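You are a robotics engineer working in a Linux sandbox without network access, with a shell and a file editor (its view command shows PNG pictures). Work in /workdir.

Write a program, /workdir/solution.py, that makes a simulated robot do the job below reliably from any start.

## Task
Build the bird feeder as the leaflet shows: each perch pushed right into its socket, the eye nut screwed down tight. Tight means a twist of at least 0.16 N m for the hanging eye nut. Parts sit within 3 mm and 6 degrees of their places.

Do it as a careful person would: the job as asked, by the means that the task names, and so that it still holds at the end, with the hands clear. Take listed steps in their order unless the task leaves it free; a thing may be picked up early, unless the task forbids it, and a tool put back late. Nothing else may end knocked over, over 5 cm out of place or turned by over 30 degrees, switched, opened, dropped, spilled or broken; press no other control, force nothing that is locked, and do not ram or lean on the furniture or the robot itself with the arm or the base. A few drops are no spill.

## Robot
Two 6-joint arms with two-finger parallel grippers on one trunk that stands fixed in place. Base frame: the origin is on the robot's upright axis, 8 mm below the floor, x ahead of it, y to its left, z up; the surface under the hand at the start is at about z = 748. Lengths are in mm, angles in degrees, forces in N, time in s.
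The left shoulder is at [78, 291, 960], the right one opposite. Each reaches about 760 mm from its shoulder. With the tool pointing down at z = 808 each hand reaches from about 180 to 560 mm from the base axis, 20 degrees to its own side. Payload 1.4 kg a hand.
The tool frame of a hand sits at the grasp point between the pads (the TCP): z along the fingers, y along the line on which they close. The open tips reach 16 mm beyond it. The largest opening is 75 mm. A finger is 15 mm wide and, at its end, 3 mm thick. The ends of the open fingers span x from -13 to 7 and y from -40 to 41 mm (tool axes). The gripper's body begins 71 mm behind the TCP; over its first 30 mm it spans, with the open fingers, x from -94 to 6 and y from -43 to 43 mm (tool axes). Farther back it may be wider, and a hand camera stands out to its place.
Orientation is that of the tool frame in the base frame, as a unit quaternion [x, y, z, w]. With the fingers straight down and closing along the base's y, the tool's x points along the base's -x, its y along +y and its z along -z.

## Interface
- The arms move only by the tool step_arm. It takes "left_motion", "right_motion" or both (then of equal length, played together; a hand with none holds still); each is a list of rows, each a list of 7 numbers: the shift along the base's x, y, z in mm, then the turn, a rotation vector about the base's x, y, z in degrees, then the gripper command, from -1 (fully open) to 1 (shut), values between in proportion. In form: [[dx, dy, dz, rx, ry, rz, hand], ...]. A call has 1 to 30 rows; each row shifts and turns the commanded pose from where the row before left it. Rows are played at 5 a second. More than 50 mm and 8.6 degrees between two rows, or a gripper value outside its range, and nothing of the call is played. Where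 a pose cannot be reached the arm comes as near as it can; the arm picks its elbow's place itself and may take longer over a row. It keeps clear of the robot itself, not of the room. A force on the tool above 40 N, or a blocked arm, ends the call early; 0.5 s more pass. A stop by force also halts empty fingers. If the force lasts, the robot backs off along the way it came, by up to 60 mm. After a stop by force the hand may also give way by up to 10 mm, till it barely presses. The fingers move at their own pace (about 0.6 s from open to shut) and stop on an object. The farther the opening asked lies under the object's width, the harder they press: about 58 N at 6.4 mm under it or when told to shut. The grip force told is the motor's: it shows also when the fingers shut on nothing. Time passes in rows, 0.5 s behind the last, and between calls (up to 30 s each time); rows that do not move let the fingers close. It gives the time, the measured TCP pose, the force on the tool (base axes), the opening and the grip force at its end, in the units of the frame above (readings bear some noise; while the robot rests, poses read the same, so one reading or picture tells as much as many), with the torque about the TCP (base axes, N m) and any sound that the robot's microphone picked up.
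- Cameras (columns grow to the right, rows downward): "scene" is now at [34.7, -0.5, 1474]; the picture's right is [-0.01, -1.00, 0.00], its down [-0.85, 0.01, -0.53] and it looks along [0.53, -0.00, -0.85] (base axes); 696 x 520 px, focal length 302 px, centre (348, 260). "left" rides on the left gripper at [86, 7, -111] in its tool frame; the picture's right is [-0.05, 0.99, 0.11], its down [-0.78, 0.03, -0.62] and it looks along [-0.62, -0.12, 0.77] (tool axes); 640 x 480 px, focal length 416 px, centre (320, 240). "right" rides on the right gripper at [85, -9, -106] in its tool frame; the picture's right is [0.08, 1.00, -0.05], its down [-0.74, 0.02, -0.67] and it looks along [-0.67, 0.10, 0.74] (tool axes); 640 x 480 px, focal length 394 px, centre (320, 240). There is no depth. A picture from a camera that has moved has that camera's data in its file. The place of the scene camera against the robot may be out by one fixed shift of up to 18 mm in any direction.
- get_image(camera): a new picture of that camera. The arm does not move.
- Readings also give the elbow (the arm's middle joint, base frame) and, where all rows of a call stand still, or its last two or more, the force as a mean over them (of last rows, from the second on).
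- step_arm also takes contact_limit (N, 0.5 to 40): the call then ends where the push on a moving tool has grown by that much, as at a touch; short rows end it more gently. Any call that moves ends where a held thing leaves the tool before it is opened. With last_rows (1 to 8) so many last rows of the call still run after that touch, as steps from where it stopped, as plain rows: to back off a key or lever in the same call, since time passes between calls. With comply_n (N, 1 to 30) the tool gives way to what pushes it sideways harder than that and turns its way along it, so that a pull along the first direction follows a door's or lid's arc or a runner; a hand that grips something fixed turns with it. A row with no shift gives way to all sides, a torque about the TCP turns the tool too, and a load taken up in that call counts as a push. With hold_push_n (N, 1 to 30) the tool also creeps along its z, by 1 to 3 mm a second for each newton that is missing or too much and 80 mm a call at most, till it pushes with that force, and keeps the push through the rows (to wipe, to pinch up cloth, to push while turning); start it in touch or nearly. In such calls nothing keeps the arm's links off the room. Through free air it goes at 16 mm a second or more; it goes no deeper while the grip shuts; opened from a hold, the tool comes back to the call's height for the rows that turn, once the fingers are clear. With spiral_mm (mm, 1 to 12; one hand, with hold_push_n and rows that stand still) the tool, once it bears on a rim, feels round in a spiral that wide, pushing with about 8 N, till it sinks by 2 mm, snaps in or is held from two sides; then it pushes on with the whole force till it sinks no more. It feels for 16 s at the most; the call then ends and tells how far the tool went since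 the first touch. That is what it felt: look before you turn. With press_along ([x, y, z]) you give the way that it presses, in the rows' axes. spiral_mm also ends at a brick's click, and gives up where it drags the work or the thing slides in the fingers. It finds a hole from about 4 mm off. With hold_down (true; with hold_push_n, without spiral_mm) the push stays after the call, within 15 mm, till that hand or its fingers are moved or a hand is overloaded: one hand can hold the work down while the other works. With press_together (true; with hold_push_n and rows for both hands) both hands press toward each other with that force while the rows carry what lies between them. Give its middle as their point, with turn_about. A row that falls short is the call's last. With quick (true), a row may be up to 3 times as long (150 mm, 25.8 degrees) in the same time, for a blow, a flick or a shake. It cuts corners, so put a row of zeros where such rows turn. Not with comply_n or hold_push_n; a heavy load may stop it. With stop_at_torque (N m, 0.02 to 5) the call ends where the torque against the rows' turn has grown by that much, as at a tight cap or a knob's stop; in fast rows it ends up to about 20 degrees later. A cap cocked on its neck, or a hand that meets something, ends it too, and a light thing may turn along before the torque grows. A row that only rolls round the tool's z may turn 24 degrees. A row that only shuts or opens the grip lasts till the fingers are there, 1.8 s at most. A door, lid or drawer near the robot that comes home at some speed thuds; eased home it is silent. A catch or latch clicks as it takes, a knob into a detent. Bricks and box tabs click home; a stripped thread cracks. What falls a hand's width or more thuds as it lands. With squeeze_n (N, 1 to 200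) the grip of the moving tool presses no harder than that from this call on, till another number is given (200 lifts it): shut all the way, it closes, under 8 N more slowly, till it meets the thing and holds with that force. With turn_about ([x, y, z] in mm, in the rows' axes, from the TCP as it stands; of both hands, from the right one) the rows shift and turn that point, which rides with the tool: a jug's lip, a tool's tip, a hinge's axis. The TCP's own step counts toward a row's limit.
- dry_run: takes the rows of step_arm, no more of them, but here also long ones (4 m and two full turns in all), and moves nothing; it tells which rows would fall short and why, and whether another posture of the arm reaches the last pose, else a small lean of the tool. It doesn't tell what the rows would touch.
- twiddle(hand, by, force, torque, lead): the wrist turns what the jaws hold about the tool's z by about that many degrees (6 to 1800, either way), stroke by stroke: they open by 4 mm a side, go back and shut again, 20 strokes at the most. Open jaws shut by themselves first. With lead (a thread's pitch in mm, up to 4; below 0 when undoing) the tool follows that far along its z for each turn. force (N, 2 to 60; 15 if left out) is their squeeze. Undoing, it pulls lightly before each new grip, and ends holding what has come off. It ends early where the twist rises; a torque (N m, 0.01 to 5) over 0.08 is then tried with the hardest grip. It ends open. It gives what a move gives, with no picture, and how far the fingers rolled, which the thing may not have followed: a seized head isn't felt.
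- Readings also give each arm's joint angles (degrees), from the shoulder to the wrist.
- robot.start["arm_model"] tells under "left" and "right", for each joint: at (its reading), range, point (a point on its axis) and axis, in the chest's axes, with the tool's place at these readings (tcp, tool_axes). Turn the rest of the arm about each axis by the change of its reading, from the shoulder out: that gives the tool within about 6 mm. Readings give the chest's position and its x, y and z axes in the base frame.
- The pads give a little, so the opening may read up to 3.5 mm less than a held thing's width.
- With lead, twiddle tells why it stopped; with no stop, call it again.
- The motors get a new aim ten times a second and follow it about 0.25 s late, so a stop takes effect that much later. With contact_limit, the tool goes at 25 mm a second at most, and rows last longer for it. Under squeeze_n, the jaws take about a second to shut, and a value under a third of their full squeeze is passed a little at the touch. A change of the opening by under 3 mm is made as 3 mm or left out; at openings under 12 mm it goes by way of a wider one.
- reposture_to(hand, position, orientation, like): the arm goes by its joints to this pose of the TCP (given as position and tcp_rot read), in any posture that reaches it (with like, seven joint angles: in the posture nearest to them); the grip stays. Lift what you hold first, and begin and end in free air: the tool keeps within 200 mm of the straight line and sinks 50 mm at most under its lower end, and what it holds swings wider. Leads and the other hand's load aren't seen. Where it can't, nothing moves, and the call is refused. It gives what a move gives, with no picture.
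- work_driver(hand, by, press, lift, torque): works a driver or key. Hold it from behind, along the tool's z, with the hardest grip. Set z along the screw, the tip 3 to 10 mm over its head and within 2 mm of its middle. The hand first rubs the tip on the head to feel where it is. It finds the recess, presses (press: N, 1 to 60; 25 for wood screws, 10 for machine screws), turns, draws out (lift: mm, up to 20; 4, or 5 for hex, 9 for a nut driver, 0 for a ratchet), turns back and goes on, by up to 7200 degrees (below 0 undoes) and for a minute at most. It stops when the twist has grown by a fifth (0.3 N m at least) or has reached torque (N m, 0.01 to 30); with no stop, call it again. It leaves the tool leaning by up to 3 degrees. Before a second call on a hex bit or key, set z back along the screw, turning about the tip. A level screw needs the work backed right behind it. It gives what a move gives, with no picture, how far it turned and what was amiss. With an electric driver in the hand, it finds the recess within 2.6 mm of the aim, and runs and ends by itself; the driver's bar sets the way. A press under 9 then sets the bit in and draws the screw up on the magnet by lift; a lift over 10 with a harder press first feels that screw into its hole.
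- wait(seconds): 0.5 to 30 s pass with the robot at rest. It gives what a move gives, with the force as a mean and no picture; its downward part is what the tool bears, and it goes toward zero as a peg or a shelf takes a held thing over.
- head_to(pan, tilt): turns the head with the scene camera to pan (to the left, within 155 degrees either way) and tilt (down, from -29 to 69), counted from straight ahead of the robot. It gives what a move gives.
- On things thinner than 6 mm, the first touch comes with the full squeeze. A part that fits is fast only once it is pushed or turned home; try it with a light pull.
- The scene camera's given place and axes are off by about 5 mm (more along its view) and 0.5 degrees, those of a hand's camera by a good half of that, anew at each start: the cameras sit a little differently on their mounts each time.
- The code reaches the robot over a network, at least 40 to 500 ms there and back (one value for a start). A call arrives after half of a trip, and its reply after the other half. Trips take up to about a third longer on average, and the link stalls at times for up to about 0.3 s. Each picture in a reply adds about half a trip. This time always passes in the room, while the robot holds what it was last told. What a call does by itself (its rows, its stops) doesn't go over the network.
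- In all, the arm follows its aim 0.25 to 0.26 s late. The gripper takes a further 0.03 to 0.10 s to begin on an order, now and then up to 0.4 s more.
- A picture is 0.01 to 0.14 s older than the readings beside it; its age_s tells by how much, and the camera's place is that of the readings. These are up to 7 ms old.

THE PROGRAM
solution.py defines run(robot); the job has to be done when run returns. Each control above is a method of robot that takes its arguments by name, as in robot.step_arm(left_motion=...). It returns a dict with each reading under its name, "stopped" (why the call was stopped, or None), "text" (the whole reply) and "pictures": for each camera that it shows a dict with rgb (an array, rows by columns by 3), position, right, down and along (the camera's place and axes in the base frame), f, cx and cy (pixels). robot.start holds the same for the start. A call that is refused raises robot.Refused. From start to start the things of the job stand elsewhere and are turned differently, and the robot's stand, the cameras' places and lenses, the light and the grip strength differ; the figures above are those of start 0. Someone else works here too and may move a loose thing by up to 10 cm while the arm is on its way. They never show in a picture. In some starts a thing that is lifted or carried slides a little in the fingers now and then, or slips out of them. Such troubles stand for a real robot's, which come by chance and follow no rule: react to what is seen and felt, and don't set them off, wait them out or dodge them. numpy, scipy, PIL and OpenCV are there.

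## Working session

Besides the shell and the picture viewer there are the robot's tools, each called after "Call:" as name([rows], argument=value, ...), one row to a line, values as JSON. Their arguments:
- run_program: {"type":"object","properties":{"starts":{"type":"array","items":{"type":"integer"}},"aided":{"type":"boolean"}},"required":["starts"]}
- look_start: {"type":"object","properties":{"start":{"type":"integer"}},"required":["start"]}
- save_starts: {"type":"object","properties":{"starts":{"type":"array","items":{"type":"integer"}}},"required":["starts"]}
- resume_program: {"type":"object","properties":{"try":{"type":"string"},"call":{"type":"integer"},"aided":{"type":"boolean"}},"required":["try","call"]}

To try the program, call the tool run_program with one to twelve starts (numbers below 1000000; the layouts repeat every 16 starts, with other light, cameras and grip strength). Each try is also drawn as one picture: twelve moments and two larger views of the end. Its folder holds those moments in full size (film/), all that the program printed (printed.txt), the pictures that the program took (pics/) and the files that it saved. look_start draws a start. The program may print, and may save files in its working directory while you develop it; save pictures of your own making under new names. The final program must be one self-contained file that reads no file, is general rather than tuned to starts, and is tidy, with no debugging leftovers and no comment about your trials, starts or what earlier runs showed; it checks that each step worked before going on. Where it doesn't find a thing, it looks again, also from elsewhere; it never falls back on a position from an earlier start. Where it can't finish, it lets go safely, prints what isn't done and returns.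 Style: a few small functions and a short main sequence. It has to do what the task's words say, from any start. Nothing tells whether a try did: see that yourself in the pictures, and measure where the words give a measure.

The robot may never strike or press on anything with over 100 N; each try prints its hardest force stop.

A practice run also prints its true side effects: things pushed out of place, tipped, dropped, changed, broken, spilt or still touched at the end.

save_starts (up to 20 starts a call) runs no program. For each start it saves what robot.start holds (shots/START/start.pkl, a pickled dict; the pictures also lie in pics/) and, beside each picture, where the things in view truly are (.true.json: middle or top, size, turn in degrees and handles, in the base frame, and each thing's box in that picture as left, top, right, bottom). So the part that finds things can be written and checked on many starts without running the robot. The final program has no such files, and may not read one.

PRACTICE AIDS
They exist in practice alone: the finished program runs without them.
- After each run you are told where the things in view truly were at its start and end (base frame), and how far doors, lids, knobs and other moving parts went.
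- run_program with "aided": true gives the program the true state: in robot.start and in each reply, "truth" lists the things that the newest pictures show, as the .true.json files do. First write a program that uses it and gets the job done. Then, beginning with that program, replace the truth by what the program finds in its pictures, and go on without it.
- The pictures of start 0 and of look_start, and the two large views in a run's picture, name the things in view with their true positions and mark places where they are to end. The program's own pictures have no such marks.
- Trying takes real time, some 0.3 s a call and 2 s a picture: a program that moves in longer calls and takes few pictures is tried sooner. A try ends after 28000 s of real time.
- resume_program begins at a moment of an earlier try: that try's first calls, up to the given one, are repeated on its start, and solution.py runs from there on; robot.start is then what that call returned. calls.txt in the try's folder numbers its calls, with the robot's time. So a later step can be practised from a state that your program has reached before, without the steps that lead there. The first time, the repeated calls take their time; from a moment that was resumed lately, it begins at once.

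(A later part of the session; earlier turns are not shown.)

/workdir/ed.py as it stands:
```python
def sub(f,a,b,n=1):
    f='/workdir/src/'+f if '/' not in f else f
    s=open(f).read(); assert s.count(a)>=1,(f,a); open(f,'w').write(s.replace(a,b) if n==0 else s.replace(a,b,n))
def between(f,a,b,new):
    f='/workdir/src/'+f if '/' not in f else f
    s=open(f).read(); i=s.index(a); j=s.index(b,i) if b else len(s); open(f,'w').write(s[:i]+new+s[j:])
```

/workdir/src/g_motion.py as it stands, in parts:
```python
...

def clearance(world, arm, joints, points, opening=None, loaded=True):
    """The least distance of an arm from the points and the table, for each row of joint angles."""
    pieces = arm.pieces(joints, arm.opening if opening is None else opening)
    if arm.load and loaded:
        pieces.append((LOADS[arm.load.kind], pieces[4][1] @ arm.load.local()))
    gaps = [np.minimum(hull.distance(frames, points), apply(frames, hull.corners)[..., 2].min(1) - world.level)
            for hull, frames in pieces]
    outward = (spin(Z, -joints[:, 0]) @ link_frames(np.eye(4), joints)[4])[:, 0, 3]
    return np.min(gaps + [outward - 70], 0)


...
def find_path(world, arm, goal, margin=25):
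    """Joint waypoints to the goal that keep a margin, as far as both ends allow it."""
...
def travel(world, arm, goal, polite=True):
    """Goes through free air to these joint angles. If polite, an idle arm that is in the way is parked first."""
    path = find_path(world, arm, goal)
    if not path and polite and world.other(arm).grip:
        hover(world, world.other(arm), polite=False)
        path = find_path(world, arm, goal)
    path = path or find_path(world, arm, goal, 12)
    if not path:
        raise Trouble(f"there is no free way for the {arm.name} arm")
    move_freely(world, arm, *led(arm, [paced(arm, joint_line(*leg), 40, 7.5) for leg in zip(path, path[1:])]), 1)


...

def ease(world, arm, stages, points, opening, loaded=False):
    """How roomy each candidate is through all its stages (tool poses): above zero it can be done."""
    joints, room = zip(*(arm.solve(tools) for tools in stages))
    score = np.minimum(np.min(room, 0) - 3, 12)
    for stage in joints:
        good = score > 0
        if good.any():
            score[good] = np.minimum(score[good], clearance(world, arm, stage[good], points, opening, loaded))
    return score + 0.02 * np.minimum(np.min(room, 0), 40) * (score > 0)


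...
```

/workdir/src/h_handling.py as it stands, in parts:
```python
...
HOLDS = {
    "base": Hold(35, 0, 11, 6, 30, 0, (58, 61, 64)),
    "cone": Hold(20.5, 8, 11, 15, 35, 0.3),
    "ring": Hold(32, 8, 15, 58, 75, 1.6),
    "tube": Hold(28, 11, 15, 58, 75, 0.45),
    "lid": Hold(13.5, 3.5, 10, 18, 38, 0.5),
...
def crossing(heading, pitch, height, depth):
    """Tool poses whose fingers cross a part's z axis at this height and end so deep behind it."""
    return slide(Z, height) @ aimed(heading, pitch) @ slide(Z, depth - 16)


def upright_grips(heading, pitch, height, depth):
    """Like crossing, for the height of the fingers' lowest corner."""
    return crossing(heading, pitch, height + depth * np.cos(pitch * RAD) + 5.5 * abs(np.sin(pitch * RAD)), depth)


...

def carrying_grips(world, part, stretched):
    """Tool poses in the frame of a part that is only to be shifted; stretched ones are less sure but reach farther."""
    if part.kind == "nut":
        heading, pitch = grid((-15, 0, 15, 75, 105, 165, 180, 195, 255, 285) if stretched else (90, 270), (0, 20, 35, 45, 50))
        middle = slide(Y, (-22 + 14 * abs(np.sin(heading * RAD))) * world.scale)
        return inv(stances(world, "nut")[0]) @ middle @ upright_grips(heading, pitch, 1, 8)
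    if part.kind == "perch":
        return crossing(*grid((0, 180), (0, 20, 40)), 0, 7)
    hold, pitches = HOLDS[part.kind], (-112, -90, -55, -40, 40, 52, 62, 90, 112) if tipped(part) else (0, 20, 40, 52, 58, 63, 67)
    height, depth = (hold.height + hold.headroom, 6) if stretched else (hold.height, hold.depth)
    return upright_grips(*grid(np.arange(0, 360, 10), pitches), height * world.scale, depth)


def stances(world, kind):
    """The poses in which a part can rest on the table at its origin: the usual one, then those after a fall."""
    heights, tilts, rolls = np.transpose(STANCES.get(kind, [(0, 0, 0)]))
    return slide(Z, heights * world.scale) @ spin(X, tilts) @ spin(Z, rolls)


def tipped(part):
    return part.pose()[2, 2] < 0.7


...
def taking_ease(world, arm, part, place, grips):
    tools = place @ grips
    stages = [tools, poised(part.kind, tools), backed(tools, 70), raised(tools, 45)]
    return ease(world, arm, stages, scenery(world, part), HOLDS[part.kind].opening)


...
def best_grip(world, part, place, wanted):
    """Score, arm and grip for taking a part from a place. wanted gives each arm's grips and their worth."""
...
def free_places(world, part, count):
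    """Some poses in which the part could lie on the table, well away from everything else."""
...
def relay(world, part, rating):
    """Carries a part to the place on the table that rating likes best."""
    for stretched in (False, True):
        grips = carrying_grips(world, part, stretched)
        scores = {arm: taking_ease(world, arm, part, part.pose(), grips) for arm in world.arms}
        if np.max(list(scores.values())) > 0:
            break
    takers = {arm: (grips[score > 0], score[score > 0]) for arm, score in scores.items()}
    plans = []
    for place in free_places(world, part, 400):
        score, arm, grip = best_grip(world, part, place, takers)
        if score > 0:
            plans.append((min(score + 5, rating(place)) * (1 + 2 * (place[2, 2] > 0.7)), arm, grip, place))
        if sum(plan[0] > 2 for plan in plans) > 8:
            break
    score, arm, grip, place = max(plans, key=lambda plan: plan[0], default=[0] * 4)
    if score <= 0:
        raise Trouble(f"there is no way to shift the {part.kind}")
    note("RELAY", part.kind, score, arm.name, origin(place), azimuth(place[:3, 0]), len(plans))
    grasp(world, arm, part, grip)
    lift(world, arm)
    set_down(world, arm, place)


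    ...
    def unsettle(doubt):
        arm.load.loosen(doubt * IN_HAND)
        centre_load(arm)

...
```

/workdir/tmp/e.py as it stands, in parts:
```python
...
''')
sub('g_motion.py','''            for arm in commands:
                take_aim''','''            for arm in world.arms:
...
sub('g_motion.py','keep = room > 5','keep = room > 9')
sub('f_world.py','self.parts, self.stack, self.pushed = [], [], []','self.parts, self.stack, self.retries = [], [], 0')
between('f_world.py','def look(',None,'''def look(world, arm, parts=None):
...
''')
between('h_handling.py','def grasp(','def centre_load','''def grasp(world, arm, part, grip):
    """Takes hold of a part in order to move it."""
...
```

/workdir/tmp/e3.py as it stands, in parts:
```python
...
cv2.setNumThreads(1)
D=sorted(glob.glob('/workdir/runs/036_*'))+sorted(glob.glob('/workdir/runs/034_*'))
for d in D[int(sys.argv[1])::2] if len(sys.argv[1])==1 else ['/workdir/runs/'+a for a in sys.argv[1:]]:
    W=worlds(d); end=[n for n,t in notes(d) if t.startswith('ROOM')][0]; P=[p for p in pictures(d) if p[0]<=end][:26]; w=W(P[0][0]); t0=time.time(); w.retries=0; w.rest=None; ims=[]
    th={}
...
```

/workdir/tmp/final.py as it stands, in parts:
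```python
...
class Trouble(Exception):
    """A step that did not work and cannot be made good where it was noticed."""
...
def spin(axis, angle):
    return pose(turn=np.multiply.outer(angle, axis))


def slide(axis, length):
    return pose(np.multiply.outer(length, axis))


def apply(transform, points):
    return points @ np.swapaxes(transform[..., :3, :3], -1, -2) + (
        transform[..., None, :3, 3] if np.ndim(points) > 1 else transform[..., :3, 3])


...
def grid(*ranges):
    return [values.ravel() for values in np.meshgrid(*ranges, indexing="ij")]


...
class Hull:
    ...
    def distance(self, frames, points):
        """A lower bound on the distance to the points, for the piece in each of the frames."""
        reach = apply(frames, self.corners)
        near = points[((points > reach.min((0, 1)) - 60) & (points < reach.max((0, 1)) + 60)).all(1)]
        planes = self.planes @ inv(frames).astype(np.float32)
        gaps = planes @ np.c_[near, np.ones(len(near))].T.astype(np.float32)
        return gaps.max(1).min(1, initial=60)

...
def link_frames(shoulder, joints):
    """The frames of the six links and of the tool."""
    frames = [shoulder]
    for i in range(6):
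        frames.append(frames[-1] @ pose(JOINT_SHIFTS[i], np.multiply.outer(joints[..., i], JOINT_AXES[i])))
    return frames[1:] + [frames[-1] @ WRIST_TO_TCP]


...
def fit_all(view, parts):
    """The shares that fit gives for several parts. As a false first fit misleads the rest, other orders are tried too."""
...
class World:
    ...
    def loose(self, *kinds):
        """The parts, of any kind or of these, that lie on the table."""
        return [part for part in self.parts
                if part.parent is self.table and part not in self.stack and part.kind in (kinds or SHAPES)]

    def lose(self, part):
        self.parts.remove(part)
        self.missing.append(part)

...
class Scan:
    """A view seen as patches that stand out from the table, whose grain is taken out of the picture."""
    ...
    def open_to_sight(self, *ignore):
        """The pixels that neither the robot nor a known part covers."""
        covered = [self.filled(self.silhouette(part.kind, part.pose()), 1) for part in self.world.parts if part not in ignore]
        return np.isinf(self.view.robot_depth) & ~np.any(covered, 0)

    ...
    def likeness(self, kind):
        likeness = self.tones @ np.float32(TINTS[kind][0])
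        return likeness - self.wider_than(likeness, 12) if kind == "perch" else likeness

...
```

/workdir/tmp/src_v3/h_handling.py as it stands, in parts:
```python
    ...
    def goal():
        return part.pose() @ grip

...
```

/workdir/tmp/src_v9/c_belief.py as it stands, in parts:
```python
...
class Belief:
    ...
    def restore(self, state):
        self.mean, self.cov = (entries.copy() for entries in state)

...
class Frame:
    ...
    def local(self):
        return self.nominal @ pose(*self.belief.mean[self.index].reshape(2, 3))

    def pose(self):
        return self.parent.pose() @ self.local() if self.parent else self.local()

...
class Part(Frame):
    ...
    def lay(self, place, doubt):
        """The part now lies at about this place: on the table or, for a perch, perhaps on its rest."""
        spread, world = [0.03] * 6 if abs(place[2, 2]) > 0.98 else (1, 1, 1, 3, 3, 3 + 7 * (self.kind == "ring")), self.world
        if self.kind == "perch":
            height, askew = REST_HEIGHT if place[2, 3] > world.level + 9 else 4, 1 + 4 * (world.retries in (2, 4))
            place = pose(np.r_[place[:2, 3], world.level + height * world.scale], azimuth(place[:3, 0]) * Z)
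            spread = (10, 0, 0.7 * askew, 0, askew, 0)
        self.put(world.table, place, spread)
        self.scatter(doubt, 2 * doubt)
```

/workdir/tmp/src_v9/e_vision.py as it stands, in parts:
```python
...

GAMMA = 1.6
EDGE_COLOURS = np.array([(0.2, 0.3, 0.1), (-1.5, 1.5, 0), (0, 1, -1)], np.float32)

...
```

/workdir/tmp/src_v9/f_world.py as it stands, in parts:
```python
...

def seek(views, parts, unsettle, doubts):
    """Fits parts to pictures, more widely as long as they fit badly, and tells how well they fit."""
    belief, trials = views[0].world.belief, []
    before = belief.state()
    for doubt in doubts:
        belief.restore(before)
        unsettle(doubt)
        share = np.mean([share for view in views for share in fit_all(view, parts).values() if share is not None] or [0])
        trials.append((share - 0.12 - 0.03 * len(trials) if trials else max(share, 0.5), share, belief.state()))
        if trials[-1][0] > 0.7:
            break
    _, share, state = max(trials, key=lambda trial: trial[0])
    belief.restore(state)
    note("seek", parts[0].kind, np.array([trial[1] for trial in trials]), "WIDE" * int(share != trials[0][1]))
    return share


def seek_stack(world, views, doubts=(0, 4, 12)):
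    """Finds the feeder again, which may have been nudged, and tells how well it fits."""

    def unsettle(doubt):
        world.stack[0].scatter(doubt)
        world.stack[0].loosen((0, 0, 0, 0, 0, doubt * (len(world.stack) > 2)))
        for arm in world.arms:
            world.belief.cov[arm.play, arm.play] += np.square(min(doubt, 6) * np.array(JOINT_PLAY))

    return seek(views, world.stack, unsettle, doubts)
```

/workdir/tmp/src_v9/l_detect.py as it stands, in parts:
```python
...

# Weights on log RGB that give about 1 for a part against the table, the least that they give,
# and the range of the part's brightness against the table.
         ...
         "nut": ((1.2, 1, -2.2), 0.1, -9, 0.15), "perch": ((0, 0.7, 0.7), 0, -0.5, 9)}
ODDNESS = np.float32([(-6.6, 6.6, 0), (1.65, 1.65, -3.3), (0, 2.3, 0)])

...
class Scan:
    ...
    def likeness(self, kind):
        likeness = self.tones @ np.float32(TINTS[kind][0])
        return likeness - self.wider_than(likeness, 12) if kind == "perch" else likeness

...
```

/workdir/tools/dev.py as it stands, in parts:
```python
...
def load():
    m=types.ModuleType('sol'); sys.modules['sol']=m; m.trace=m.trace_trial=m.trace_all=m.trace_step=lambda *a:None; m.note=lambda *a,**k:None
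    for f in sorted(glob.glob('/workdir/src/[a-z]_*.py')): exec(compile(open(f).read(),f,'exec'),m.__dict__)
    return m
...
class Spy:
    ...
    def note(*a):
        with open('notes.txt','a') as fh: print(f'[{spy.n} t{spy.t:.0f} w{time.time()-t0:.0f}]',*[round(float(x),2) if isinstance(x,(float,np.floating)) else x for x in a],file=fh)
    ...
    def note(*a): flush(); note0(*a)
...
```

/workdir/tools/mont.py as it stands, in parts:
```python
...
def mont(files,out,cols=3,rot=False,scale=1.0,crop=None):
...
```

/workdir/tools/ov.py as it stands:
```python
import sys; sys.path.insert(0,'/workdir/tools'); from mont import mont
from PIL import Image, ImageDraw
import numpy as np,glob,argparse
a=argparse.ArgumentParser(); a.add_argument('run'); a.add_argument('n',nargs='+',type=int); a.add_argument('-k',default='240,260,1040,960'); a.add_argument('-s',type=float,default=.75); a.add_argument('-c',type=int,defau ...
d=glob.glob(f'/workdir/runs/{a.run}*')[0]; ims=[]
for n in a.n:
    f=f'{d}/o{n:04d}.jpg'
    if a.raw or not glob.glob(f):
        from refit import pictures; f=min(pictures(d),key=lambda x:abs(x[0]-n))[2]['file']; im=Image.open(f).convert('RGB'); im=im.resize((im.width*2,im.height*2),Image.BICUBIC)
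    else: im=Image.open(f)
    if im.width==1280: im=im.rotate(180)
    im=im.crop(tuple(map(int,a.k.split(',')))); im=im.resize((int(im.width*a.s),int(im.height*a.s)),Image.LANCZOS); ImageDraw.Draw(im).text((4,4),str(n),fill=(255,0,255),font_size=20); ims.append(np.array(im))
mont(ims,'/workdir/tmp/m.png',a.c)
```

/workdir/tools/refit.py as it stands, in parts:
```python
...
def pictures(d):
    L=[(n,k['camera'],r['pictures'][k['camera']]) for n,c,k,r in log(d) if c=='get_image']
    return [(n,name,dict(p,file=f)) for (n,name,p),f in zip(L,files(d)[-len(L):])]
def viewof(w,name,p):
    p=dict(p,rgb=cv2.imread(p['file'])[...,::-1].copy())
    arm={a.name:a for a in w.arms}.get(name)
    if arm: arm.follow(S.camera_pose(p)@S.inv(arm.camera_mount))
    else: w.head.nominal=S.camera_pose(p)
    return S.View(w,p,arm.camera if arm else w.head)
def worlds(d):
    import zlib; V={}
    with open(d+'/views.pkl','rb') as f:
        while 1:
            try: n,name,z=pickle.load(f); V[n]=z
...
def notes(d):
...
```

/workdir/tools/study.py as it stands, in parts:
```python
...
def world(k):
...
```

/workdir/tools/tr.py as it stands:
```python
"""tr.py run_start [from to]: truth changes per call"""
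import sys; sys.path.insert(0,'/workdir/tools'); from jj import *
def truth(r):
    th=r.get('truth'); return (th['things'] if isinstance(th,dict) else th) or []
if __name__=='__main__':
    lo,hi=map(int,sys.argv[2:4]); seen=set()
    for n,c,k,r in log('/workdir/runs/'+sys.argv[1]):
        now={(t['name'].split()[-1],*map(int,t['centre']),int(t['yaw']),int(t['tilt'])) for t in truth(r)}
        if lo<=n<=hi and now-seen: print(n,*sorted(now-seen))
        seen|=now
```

```bash
cd /workdir && export OMP_NUM_THREADS=1 PYTHONPATH=$PYTHONPATH:/workdir && cat > tmp/tv.py <<'E'
import sys,time; sys.path.insert(0,'/workdir/tools'); from refit import *; from mont import mont
ims=[]
for r,ii in (('039_start50',(0,4,9)),('036_start34',(0,9))):
    d='/workdir/runs/'+r; W=worlds(d); P=pictures(d)
    for i in ii:
        n,name,p=P[i]; w=W(n); w.rest=None; v=viewof(w,name,p); S.fit_all(v,w.parts)
        for q in w.loose('tube'): w.lose(q)
        sc=S.Scan(v); t=cv2.GaussianBlur(sc.tones,(0,0),1.5); bare=sc.open_to_sight()&sc.table&(sc.oddness<.35)
        x=t[bare][::7]; k=np.ones(len(x),bool)
        for _ in range(3):
            A=np.linalg.cholesky(S.inv(np.cov(x[k].T))); m=S.norm(x@A,axis=1); k=m<np.quantile(m,.85)
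        M=np.sqrt(cv2.GaussianBlur(((t@A)**2).sum(2),(0,0),1.5))
        wv=A@A.T@np.array([-1,1,1.2])/2; print(r,name,np.sqrt(np.linalg.eigvalsh(np.cov(x[k].T)))*100,wv/abs(wv).max()); L=t@wv/np.std(x[k]@wv)
        for im in (sc.likeness('tube')*2,M/15,L/15): ims.append(cv2.resize(cv2.cvtColor(np.uint8(np.clip(im,0,1)*255),cv2.COLOR_GRAY2RGB),(440,330)))
mont(ims,'tmp/m.png',3)
E
python tmp/tv.py
```

```text
039_start50 scene [0.3  0.82 5.46] [-0.78  1.   -0.28]
039_start50 left [0.31 1.04 6.61] [-0.73  1.   -0.33]
039_start50 right [0.26 0.76 5.05] [-0.73  1.   -0.35]
036_start34 scene [0.29 0.85 5.13] [-0.73  1.   -0.33]
036_start34 right [0.32 0.85 5.42] [-0.8   1.   -0.27]
```

View /workdir/tmp/m.png

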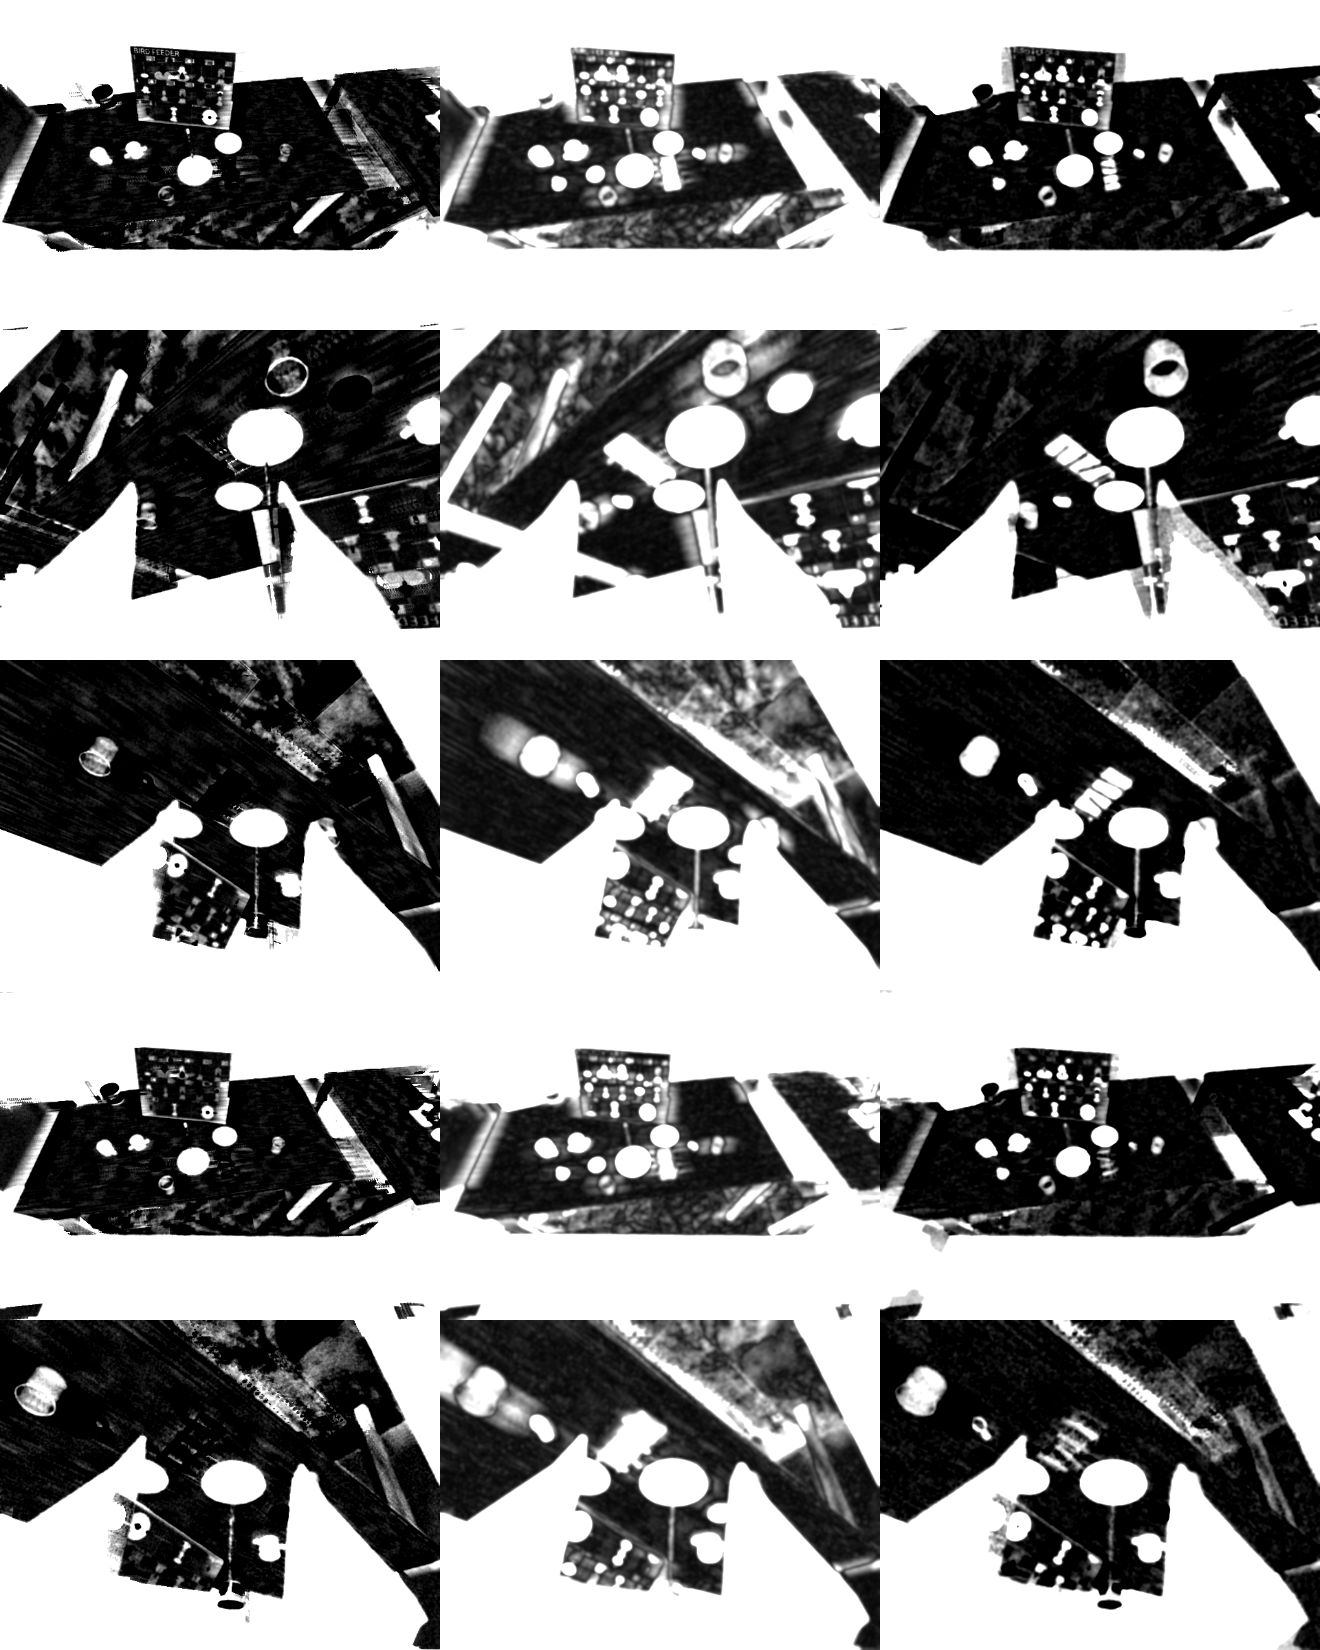

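```bash
cd /workdir && python - <<'E'
import pickle,numpy as np,collections
o=pickle.load(open('tmp/tt.pkl','rb')); D=collections.defaultdict(list)
for d,name,n,m,C in o: D[d[-2:]].append((m,C))
W=[np.array(x) for x in [(-3,-.4,3),(-12,16,-4.5),(-13,16,-3.5),(-14,16,-2)]]
for k,v in D.items(): print(k,*[f'{np.median([m@w for m,C in v]):5.2f}±{np.quantile([np.sqrt(w@C@w) for m,C in v],.25):.2f}' for w in W])
E
```

```text
16  0.94±0.10  1.54±0.16  1.87±0.18  2.28±0.22
17  0.96±0.18  1.70±0.30  2.06±0.36  2.55±0.45
18  0.69±0.13  0.16±0.09  0.43±0.10  0.76±0.13
19  1.37±0.13 -0.65±0.13 -0.25±0.10  0.30±0.09
25  0.95±0.10 -0.55±0.11 -0.32±0.09 -0.04±0.07
31  0.99±0.13  0.28±0.07  0.62±0.08  1.08±0.12
20  0.39±0.12  0.28±0.10  0.39±0.13  0.48±0.16
21  1.53±0.17 -1.21±0.19 -0.72±0.13 -0.05±0.07
22  0.47±0.13  1.09±0.28  1.25±0.32  1.44±0.37
23  0.70±0.14 -0.14±0.08  0.08±0.06  0.25±0.08
24  1.01±0.12  0.25±0.07  0.56±0.07  0.95±0.11
26  1.06±0.08  2.15±0.20  2.51±0.23  3.01±0.27
27  0.27±0.14  0.54±0.30  0.62±0.35  0.69±0.40
28  1.36±0.13  0.59±0.08  1.05±0.09  1.74±0.14
29  1.14±0.11 -0.10±0.09  0.23±0.07  0.76±0.12
30  0.86±0.08  0.37±0.08  0.65±0.08  1.03±0.12
34  0.24±0.09  0.67±0.22  0.74±0.24  0.80±0.26
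41  1.17±0.10  0.88±0.10  1.30±0.11  1.87±0.14
48  1.48±0.12 -0.86±0.12 -0.43±0.09  0.42±0.09
49  0.33±0.18  0.66±0.33  0.77±0.39  0.92±0.48
50  0.12±0.06  0.79±0.28  0.82±0.30  0.83±0.31
51  0.76±0.13  0.28±0.08  0.51±0.08  0.82±0.12
52  0.37±0.14  0.70±0.24  0.83±0.29  0.98±0.34
53  0.57±0.16 -0.18±0.10  0.02±0.07  0.23±0.12
55  1.03±0.11  1.53±0.18  1.88±0.21  2.29±0.26
56  1.40±0.13 -0.40±0.12  0.02±0.08  0.68±0.06
59  0.84±0.14 -0.05±0.08  0.21±0.07  0.59±0.11
60  0.81±0.15  0.54±0.09  0.79±0.13  1.24±0.21
62  0.74±0.10 -0.38±0.09 -0.12±0.08  0.20±0.10
63  0.61±0.15  0.38±0.11  0.55±0.14  0.78±0.19
```

```bash
cd /workdir && export OMP_NUM_THREADS=1 PYTHONPATH=$PYTHONPATH:/workdir && python - <<'E'
from ed import *
between('l_detect.py','# Weights on log RGB','ODDNESS =','''# Weights on log RGB that give about 1 for a part against the table, the least that they give, and the range of the
# part's brightness against the table. The clear tubes look bluer than a deep brown table and greener than a pale one.
TINTS = {
    "base": ([(-2, 2, 0)], 0.4, -9, 0.1),
    "roof": ([(-2, 2, 0)], 0.4, -9, 0.1),
    "ring": ([(-2, 2, 0)], 0.4, -9, -0.25),
    "lid": ([(1.6, -1.6, 0)], 0.42, -9, 0),
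    "cone": ([(0.7, 1, -1.7)], -0.1, -0.2, 9),
    "tube": ([(-3, -0.4, 3), (-12, 16, -4.5)], 0.3, -0.35, 9),
    "nut": ([(1.2, 1, -2.2)], 0.1, -9, 0.15),
    "perch": ([(0, 0.7, 0.7)], 0, -0.5, 9),
}
''')
sub('l_detect.py',"likeness = self.tones @ np.float32(TINTS[kind][0])","likeness = (self.tones @ np.float32(TINTS[kind][0]).T).max(2)")
sub('./tmp/e3.py',"D=sorted(glob.glob('/workdir/runs/036_*'))+sorted(glob.glob('/workdir/runs/034_*'))","D=sorted(glob.glob('/workdir/runs/03[469]_*'))[::-1]")
sub('./tmp/e3.py',"end=[n for n,t in notes(d) if t.startswith('ROOM')][0]","end=([n for n,t in notes(d) if t.startswith('ROOM')]+[99])[0]")
E
(python tmp/e3.py 0 > tmp/o0.txt 2>&1 &  python tmp/e3.py 1 > tmp/o1.txt 2>&1; wait); sort tmp/o0.txt tmp/o1.txt | cut -c1-220
```

```text
16 11s  (0 h16 t1) (-1 h17 t1) (-0 h16 t-0) (-0 h16 t-1) |
17 15s  (1 h15 t-0) (-1 h16 t-1) (-1 h15 t-0) (-1 h16 t-0) |
18 25s  (23 h16 t-0) (1 h15 t-1) (0 h15 t0) (1 h15 t-0) BAD perch 37 -15; | 4:Ltu0.62/0.00
19 21s  (-3 h17 t2) (1 h15 t2) (-1 h16 t1) (0 h16 t1) BAD perch 37 1; BAD perch 37 1; BAD perch 37 -1; | 4:Lnu0.56/0.00
20 22s  (1 h18 t-1) (1 h15 t-1) (2 h16 t0) (4 h15 t0) |
21 23s  (1 h14 t0) (2 h16 t-0) (1 h14 t-0) (2 h14 t-0) | 10:Lnu0.53/0.00
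22 17s  (-1 h16 t1) (-1 h16 t-2) (-5 h16 t1) (-0 h15 t1) |
23 17s  (-1 h16 t-1) (0 h16 t-1) (0 h16 t-1) (-0 h13 t-0) BAD perch 6 -8; |
24 13s  (-1 h16 t1) (-2 h16 t1) (-0 h17 t1) (0 h16 t-1) |
25 18s  (1 h15 t0) (2 h16 t1) (-6 h15 t-0) (0 h16 t0) | 6:Ltu0.80/0.00
26 19s  (0 h15 t0) (0 h15 t-0) (-1 h15 t1) (1 h16 t0) |
27 21s  (-1 h17 t2) (-2 h16 t1) (-3 h17 t2) (-2 h17 t2) |
28 26s  (-0 h16 t1) (1 h16 t-0) (22 h17 t-4) (1 h16 t1) BAD perch 22 -2; |
29 16s  (-1 h15 t1) (2 h17 t0) (1 h16 t1) (-0 h16 t-1) |
30 16s  (0 h17 t0) (-1 h17 t2) (1 h17 t0) (-1 h18 t1) |
31 24s  (0 h18 t-0) (1 h18 t-1) (0 h18 t-1) (1 h18 t-1) |
34 48s  (0 h17 t1) (-0 h16 t-0) (1 h17 t0) (-3 h16 t0) | 18:Lpe0.12/0.64
41 18s  (1 h16 t-0) (-0 h14 t-0) (-1 h16 t1) (0 h15 t-0) |
48 16s  (0 h17 t-1) (0 h17 t0) (-0 h17 t-0) (1 h16 t1) |
49 21s  (-1 h16 t-1) (-0 h17 t2) (-1 h16 t-1) (-0 h16 t-2) |
50 33s  (-0 h17 t1) (-1 h16 t0) (3 h16 t-0) (2 h15 t0) |
51 20s  (0 h17 t0) (4 h15 t1) (1 h16 t1) (0 h16 t0) |
52 13s  (1 h17 t2) (-1 h16 t1) (-0 h17 t-0) (1 h17 t2) |
53 15s  (0 h16 t-1) (2 h16 t-0) (-0 h17 t-1) (1 h16 t-2) |
55 20s  (0 h16 t-1) (2 h16 t-1) (1 h16 t-3) (1 h15 t-1) | 12:Lpe0.31/0.00
56 14s  (-1 h17 t1) (-1 h16 t1) (-0 h16 t-1) (0 h16 t0) | 10:Lro0.91/0.00
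59 18s  (-0 h15 t0) (1 h15 t-0) (1 h16 t0) (0 h14 t0) BAD nut 4 -9; |
60 24s  (0 h18 t-2) (-0 h17 t0) (0 h16 t0) (1 h16 t1) |
62 14s  (1 h16 t-0) (0 h17 t0) (0 h17 t1) (-0 h17 t-0) |
63 21s  (-1 h17 t-1) (0 h17 t-0) (0 h18 t0) (-0 h18 t-0) | 3:Lpe0.40/0.54
```

```bash
cd /workdir && export OMP_NUM_THREADS=1 PYTHONPATH=$PYTHONPATH:/workdir && python - <<'E'
from ed import *
sub('g_motion.py','''def clearance(world, arm, joints, points, opening=None, loaded=True):
    """The least distance of an arm from the points and the table, for each row of joint angles."""
    pieces = arm.pieces(joints, arm.opening if opening is None else opening)
    if arm.load and loaded:
        pieces.append((LOADS[arm.load.kind], pieces[4][1] @ arm.load.local()))
    gaps = [np.minimum(hull.distance(frames, points), apply(frames, hull.corners)[..., 2].min(1) - world.level)
            for hull, frames in pieces]
    outward = (spin(Z, -joints[:, 0]) @ link_frames(np.eye(4), joints)[4])[:, 0, 3]
    return np.min(gaps + [outward - 70], 0)
''','''def clearance(world, arm, joints, points, opening=None, gripping=False):
    """The least distance of an arm from the points and the table, for each row of joint angles.

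    For a grip the load is left out, and the fingertips need hardly any room over the table."""
    pieces = arm.pieces(joints, arm.opening if opening is None else opening)
    if arm.load and not gripping:
        pieces.append((LOADS[arm.load.kind], pieces[4][1] @ arm.load.local()))
    heights = np.array([apply(frames, hull.corners)[..., 2].min(1) - world.level for hull, frames in pieces])
    heights[:2] *= 20 if gripping else 1
    outward = (spin(Z, -joints[:, 0]) @ link_frames(np.eye(4), joints)[4])[:, 0, 3]
    return np.min([*(hull.distance(frames, points) for hull, frames in pieces), *heights, outward - 70], 0)
''')
sub('g_motion.py','def ease(world, arm, stages, points, opening, loaded=False):','def ease(world, arm, stages, points, opening):')
sub('g_motion.py','points, opening, loaded))','points, opening, gripping=True))')
sub('g_motion.py','np.minimum(np.min(room, 0) - 3, 12)','np.minimum(np.min(room, 0) - 3 + 0.4 * world.retries, 12)')
sub('g_motion.py','''    path = find_path(world, arm, goal)
    if not path and polite''','''    if abs(goal - goal.clip(*JOINT_LIMITS)).max() > 2:
        raise Trouble(f"a place is out of the {arm.name} arm's reach")
    path = find_path(world, arm, goal)
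    if not path and polite''')
between('h_handling.py','def carrying_grips','def stances','''def carrying_grips(world, part, stretch):
    """Tool poses in the frame of a part that is only to be shifted; with stretch they reach farther but are less sure."""
    if part.kind == "nut":
        heading, pitch = grid((-15, 0, 15, 75, 105, 165, 180, 195, 255, 285) if stretch else (90, 270), (0, 20, 35, 45, 50))
        middle = slide(Y, (-22 + 14 * abs(np.sin(heading * RAD))) * world.scale)
        return inv(stances(world, "nut")[0]) @ middle @ upright_grips(heading, pitch, 1, 8)
    if part.kind == "perch":
        return crossing(*grid((0, 180), (0, 20, 40)), 0, 7)
    hold = HOLDS[part.kind]
    pitches = (-112, -90, -55, -40, 40, 52, 62, 90, 112) if tipped(part) else (0, 20, 40, 52, *range(56, 68, 1 if stretch else 4))
    height, depth = hold.height + stretch * hold.headroom, hold.depth + stretch * (6 - hold.depth)
    return upright_grips(*grid(np.arange(0, 360, 10), pitches), height * world.scale, depth)


''')
between('h_handling.py','''    for stretched in (False, True):''','''        if sum(plan[0] > 2''','''    for stretch in (0, 1, 1.3):
        grips = carrying_grips(world, part, stretch)
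        scores = {arm: taking_ease(world, arm, part, part.pose(), grips) for arm in world.arms}
        easiest = np.max(list(scores.values()))
        if easiest > 0:
            break
    takers = {arm: (grips[score > 0], 12 * score[score > 0] / easiest) for arm, score in scores.items()}
    plans = []
    for place in free_places(world, part, 400):
        score, arm, grip = best_grip(world, part, place, takers)
        if score > 0:
            plans.append((min(score, rating(place)) * (1 + 2 * (place[2, 2] > 0.7)), arm, grip, place))
''')
sub('h_handling.py','sum(plan[0] > 2 for plan in plans) > 8','sum(plan[0] > 6 for plan in plans) > 8')
sub('c_belief.py','''        spread, world = [0.03] * 6 if abs(place[2, 2]) > 0.98 else (1, 1, 1, 3, 3, 3 + 7 * (self.kind == "ring")), self.world
''','''        world, steady = self.world, abs(place[2, 2]) > 0.98 or self.kind == "nut"
        spread = [0.03] * 6 if steady else (1, 1, 1, 3, 3, 3 + 7 * (self.kind == "ring"))
''')
between('f_world.py','def seek(','def seek_stack','''def seek(views, parts, unsettle, doubts):
    """Fits parts to pictures, more widely as long as they fit badly, and tells whether any was found."""
    belief, trials = views[0].world.belief, []
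    before = belief.state()
    for doubt in doubts:
        belief.restore(before)
        unsettle(doubt)
        shares = [share for view in views for share in fit_all(view, parts).values() if share is not None] or [0]
        share = np.maximum(shares, CHANCE_FIT).mean()
        trials.append((share - 0.12 - 0.03 * len(trials) if trials else max(share, 0.5), any(shares), belief.state()))
        if trials[-1][0] > 0.7:
            break
    _, found, state = max(trials, key=lambda trial: trial[0])
    belief.restore(state)
    note("seek", parts[0].kind, np.array([trial[0] for trial in trials]), "WIDE" * (state is not trials[0][2]))
    return found


''')
sub('f_world.py','which may have been nudged, and tells how well it fits.','which may have been nudged, and tells whether that worked.')
sub('e_vision.py','GAMMA = 1.6\n','GAMMA, CHANCE_FIT = 1.6, 0.35\n')
E
grep -n "\.lay(" src/*.py; tools/n.sh 039 48 240 250 170; tools/n.sh 039 62 172 183 170;  tools/n.sh 039 53 350 363 170
```

```text
src/h_handling.py:150:        part.lay(part.pose(), 2)
src/h_handling.py:218:        part.lay(place, 3)
src/l_detect.py:168:    part.lay(place, 4)
242 look241 left ring:.93/3 tube:.82/3
242 settle [ 1.1 0.01 1.26 0.08 -0.01 -0.25]
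244 look243 left ring:.85/7
244 settle [ 0.12 0.1 2.37 -0.03 -0.17 0.2 ]
245 settle [ 1.37 -0.04 2.19 0.05 -0.27 0.13]
246 settle [-1.62 0.34 -4.84 0.08 0.4 0.11]
246 grip ring 75.0 [-1.62 0.34 -4.84 0.08 0.4 0.11]
249 TROUBLE the jaws missed the ring
172 look171 left base:.83/4
172 look172 right base:.91/0 ring:.94/1
172 seek base [0.89]
172 look172 right perch:.94/0
172 look171 left perch:.96/1
172 seek perch [0.95]
172 watch [ 0.68 0.12 0.03 -0.01 -0.04 -0.24]
175 look174 right base:.79/4 roof:.97/1 ring:.93/4 ring:.90/3 tube:.90/16 perch:.96/4 perch:.93/7
175 settle [-0.32 0.05 -0.01 0.22 -0.15 -0.13]
177 look176 right ring:.94/4
177 settle [ 1.02 0.58 2.37 -0.12 0.28 0.04]
178 settle [ 0.41 1.44 4.36 0.32 -0.2 -0.1 ]
179 settle [ 0.15 1.75 4.87 0.27 -0.18 0.1 ]
179 grip ring 75.1 [ 0.15 1.75 4.87 0.27 -0.18 0.1 ]
182 TROUBLE the jaws missed the ring
350 look350 right base:.90/1 ring:.63/2 tube:.92/1 ring:.91/2
350 seek base [0.84]
350 look350 right perch:.96/0
350 PERCHED -0.52 100.38 0.82
350 CHECKPOINT third_perch call 350
350 STEP fourth perch
350 PERCH 3 12.5 left
350 FETCH perch 4.23 left -52.54 37.71
354 look353 left base:.96/3 roof:.85/1 lid:.94/2 perch:.95/3 perch:.56/2 perch:1.00/8 nut:.69/8
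354 settle [ 1.27 2.95 -1.04 0.35 0.21 0.27]
355 settle [-0.5 -0.32 -1.14 0.15 0.05 -0.09]
357 look356 left perch:.48/21!
357 settle [ -2.32 6.76 -11.62 1.65 1.09 -0.15]
358 settle [ -3.17 7.01 -11.44 1.69 1.01 0.2 ]
359 settle [ -3.65 6.12 -10.01 1.55 1.02 0.08]
359 grip perch 20.4 [ -3.65 6.12 -10.01 1.55 1.02 0.08]
362 TROUBLE the jaws missed the perch
```

```bash
cd /workdir && export OMP_NUM_THREADS=1 PYTHONPATH=$PYTHONPATH:/workdir && python tools/jj.py 039 62 right 173 180; python tools/jj.py 039 48 left 240 247;  python tools/tr.py 039_start53 290 375 | cut -c1-150 | grep -v "base"; python tools/ov.py 039_start53 353 356 -k 0,0,1280,960 -s 0.6 -c 2
```

```text
173 4 -6.67 -1.82 18.63 -34.67 -3.10 -9.70 | -6.51 -0.77 17.76 -33.53 -2.77 -9.29 | -0.16 -1.05  0.86 -1.13 -0.33 -0.41
175 18 -1.35 12.68 -20.18  6.72 -1.05 -0.58 | -1.38 12.85 -20.48  7.41 -1.30 -0.70 |  0.03 -0.17  0.30 -0.68  0.25  0.12
177 15 -0.25  8.20 -14.32  5.30 -0.10 -0.09 | -0.22  7.88 -12.68  4.24 -0.09 -0.21 | -0.03  0.32 -1.65  1.05 -0.02  0.12
178 14 -0.10  0.47 -1.91  1.45 -0.15  0.10 | -0.16  0.59 -1.24  1.28 -0.34 -0.03 |  0.06 -0.12 -0.67  0.17  0.19  0.13
179 14  0.06 -0.18 -0.74  0.23  0.22  0.14 |  0.03  0.02  0.10 -0.15  0.29  0.16 |  0.03 -0.20 -0.85  0.38 -0.07 -0.01
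180 3  0.01 -0.06 -0.42  0.09  0.06  0.04 | -0.05 -0.03  0.02  0.05 -0.17  0.06 |  0.06 -0.03 -0.44  0.04  0.23 -0.02
240 11  4.37 45.34 -74.68 34.59 -57.48 -38.16 |  4.15 44.41 -74.07 34.23 -56.97 -37.84 |  0.22  0.93 -0.61  0.37 -0.51 -0.32
242 19  2.56 13.33 -20.51  6.95  0.30  0.53 |  2.51 13.29 -19.80  6.56  0.23  0.26 |  0.05  0.04 -0.71  0.39  0.07  0.28
244 15  0.99  7.58 -13.41  5.04  1.17  1.10 |  1.05  7.89 -13.11  4.70  1.30  1.21 | -0.06 -0.30 -0.30  0.34 -0.12 -0.11
245 14 -0.02 -0.45 -0.17  0.31 -0.20 -0.13 | -0.02 -0.51  0.91 -0.24 -0.05 -0.18 |  0.00  0.06 -1.08  0.56 -0.15  0.05
246 14 -0.02  0.15 -1.30  0.67 -0.23  0.02 | -0.11 -0.01 -1.15  0.45 -0.15  0.12 |  0.09  0.16 -0.15  0.22 -0.09 -0.10
247 3  0.01 -0.05 -0.41  0.31 -0.06  0.01 |  0.05 -0.05 -0.28  0.17 -0.05 -0.03 | -0.05  0.00 -0.13  0.14 -0.01  0.04
290 ('tube', 455, -103, 820, 132, 1)
292 ('ring', 455, -105, 868, -80, 0) ('tube', 455, -104, 820, 132, 0)
295 ('ring', 455, -104, 868, -80, 0)
304 ('perch', 470, -248, 754, 99, 45)
305 ('perch', 470, -248, 799, 99, 45)
306 ('perch', 473, -211, 875, 99, 15)
310 ('perch', 473, -202, 856, 100, 15)
322 ('perch', 445, -39, 756, 99, 16) ('perch', 470, -190, 852, 100, 15)
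323 ('perch', 469, -190, 852, 100, 15)
324 ('perch', 473, -191, 856, 100, 15)
327 ('perch', 469, -190, 854, 100, 15)
328 ('perch', 470, -190, 854, 100, 15)
329 ('perch', 470, -192, 855, 100, 15)
332 ('perch', 470, -184, 855, 100, 15) ('ring', 456, -103, 868, -79, 0)
333 ('perch', 470, -182, 855, 100, 15) ('ring', 456, -104, 868, -80, 0)
334 ('perch', 469, -182, 854, 100, 15)
338 ('perch', 466, -169, 756, 99, 3) ('perch', 468, -179, 855, 101, 15)
339 ('perch', 467, -169, 854, 101, 15)
341 ('perch', 445, -39, 756, 99, 17) ('perch', 467, -169, 854, 100, 15) ('ring', 455, -105, 868, -79, 0)
344 ('perch', 467, -169, 853, 100, 18)
354 ('perch', 397, -244, 753, -97, 9)
355 ('perch', 398, -246, 753, -98, 5) ('rest', 414, -245, 744, -98, 0)
357 ('perch', 406, -254, 753, -99, 8) ('rest', 422, -254, 744, -99, 0)
358 ('perch', 407, -254, 753, -99, 11) ('rest', 423, -254, 744, -99, 0)
359 ('perch', 407, -254, 753, -100, 7)
362 ('perch', 401, -246, 753, -101, 135) ('rest', 417, -249, 744, -98, 0)
```

View /workdir/tmp/m.png

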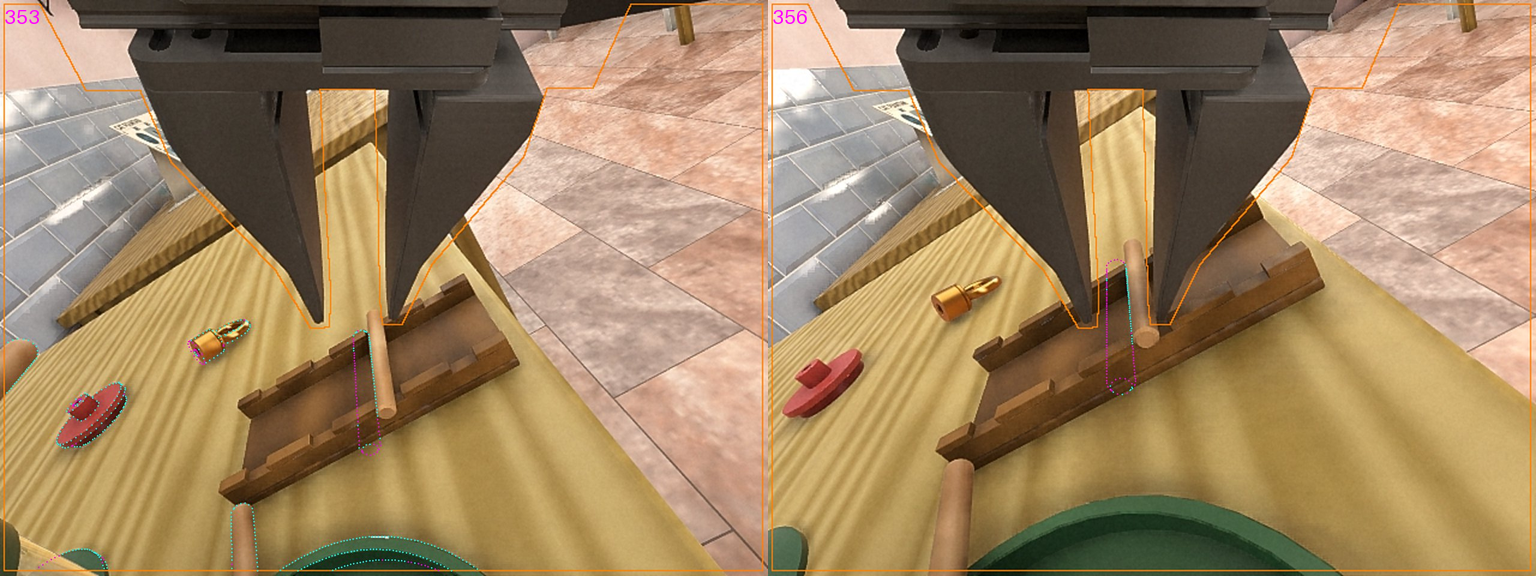

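```bash
cd /workdir && export OMP_NUM_THREADS=1 PYTHONPATH=$PYTHONPATH:/workdir && for s in 48 49 51 52 53 55 56 59 60 62 63; do echo "== $s $(python tools/tr.py 039_start$s 0 999 | grep -o -E "^[0-9]+|\('rest'[^)]*\)" | grep -B1 rest | grep -v '^--' | tr '\n' ' ' | sed "s/'rest', //g" | cut -c1-500)"; grep "grip perch" runs/039_start$s/notes.txt | cut -d' ' -f1,6- | tr -s ' ' | cut -c1-32 | tr '\n' ' '; echo; done
```

```text
== 48 1 (297, -85, 756, -129, 0) 303 (296, -85, 756, -129, 0) 
[107 6.8 [ 0.41 0.24 -0.14 0.01  [159 6.6 [-0.33 1.2 -1.49 0.17 0 [303 6.8 [1.02 0.18 0.23 0.04 0. [353 6.4 [-0.26 0.2 -0.02 0.04 - 
== 49 1 (353, -208, 750, -128, 0) 
[104 6.6 [ 0.76 -0.15 1.31 -0.08 [153 6.6 [ 1.94 0.24 -0.33 -0.25 [281 6.6 [-0.38 0.29 -0.67 0.13  [327 6.3 [ 1.05 1.56 -0.53 0.16  
== 51 1 (471, -128, 755, -93, 0) 
[112 6.9 [ 0.03 0.95 -2.19 -0.07 [164 6.9 [ 0.22 0.04 -0.67 0.16  [284 7.3 [ 0.68 -0.54 0.5 -0.19  [328 6.9 [-0.11 0.09 -1.22 0.05  
== 52 1 (347, -93, 750, -90, 0) 
[114 6.7 [-0.13 0.42 0.4 0.18 0. [162 6.7 [-1.69 -0.59 -0.78 -0.1 [278 6.3 [ 0.45 1.71 -0.42 -0.11 [323 6.3 [-0.83 -0.9 -1.4 -0.35  [384 6.3 [-0.25 -0.7 -0.39 0.01  
== 53 1 (425, -242, 744, -97, 0) 125 (424, -242, 744, -97, 0) 129 (423, -242, 744, -97, 0) 130 (416, -244, 744, -97, 0) 131 (414, -245, 744, -97, 0) 135 (413, -246, 744, -97, 0) 355 (414, -245, 744, -98, 0) 357 (422, -254, 744, -99, 0) 358 (423, -254, 744, -99, 0) 362 (417, -249, 744, -98, 0) 378 (417, -248, 744, -98, 0) 380 (418, -248, 744, -98, 0) 381 (418, -247, 744, -99, 0) 
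[106 7.0 [ 0.28 -0.74 -0.49 -0.2 [169 7.2 [ 0.89 -1.02 0.02 -0.16 [304 7.0 [-0.47 -0.35 -0.52 0.1  [359 20.4 [ -3.65 6.12 -10.01 1. [383 7.0 [-0.78 1.35 -1.52 0.12  
== 55 1 (385, -298, 748, -103, 0) 355 (384, -297, 748, -103, 0) 360 (386, -297, 748, -105, 0) 
[107 6.4 [-0.46 -0.7 1.24 -0.1 - [156 6.1 [ 0.25 1.74 -3.57 0.37  [214 6.7 [ 0.14 -0.42 0.23 -0.15 [310 6.4 [-0.21 -0.89 0.01 -0.31 [360 6.1 [-0.53 2.1 -2.54 0.71 0 
== 56 1 (376, -239, 756, -104, 0) 153 (376, -238, 756, -104, 0) 154 (376, -237, 756, -105, 0) 155 (377, -236, 756, -105, 0) 156 (383, -236, 756, -104, 0) 
[107 7.1 [-0.16 -0.24 0.35 -0.06 [156 7.3 [-0.69 1.95 0.03 0.54 0 
== 59 1 (417, -116, 739, -79, 0) 
[164 6.6 [-0.01 -0.56 0.93 -0.02 [218 6.6 [ 0.01 0.76 -0.51 0.06  [350 6.6 [-0.05 -0.89 0.66 0.07  [404 6.9 [ 0.93 -0.81 1.34 -0.19 [472 6.6 [ 1.79 -2.25 0.52 -0.24 [591 0.0 [ 0.68 -0.79 2.51 -0.01 
== 60 1 (483, -198, 752, -86, 0) 184 (482, -199, 752, -86, 0) 
[186 6.8 [-0.38 -0.98 -1.22 -0.0 [233 7.0 [-0.54 -0.15 0.61 -0.15 [252 6.8 [-2.22 0.8 -1.58 0.17 0 [378 7.0 [-1.02 -0.88 -1.74 0.01 [434 7.0 [ 1.88 -0.22 0.15 -0.13 [455 7.0 [ 2.07 -1.69 -0.45 -0.5 
== 62 1 (365, -3, 752, -71, 0) 162 (364, -2, 752, -71, 0) 209 (364, -1, 752, -71, 0) 
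[115 6.7 [ 1.21 1.04 -0.76 0.18  [163 6.7 [-0.03 0.3 -0.86 0.11 0 [210 6.7 [ 0.48 0.59 -0. 0.25 0. [340 6.7 [-0.54 1.97 0.48 0.25 - [393 6.7 [ 0.1 0.7 -0.17 0.23 0. 
== 63 1 (428, 51, 753, -50, 0) 347 (429, 51, 753, -49, 0) 
[178 7.0 [-1.09 -0.42 -0.1 -0.07 [227 7.0 [-0.86 0.17 -0.26 -0.18 [347 7.0 [ 0.44 -0.64 0.77 -0.24 [396 7.0 [-0.61 0.08 -0.95 -0.02 
```

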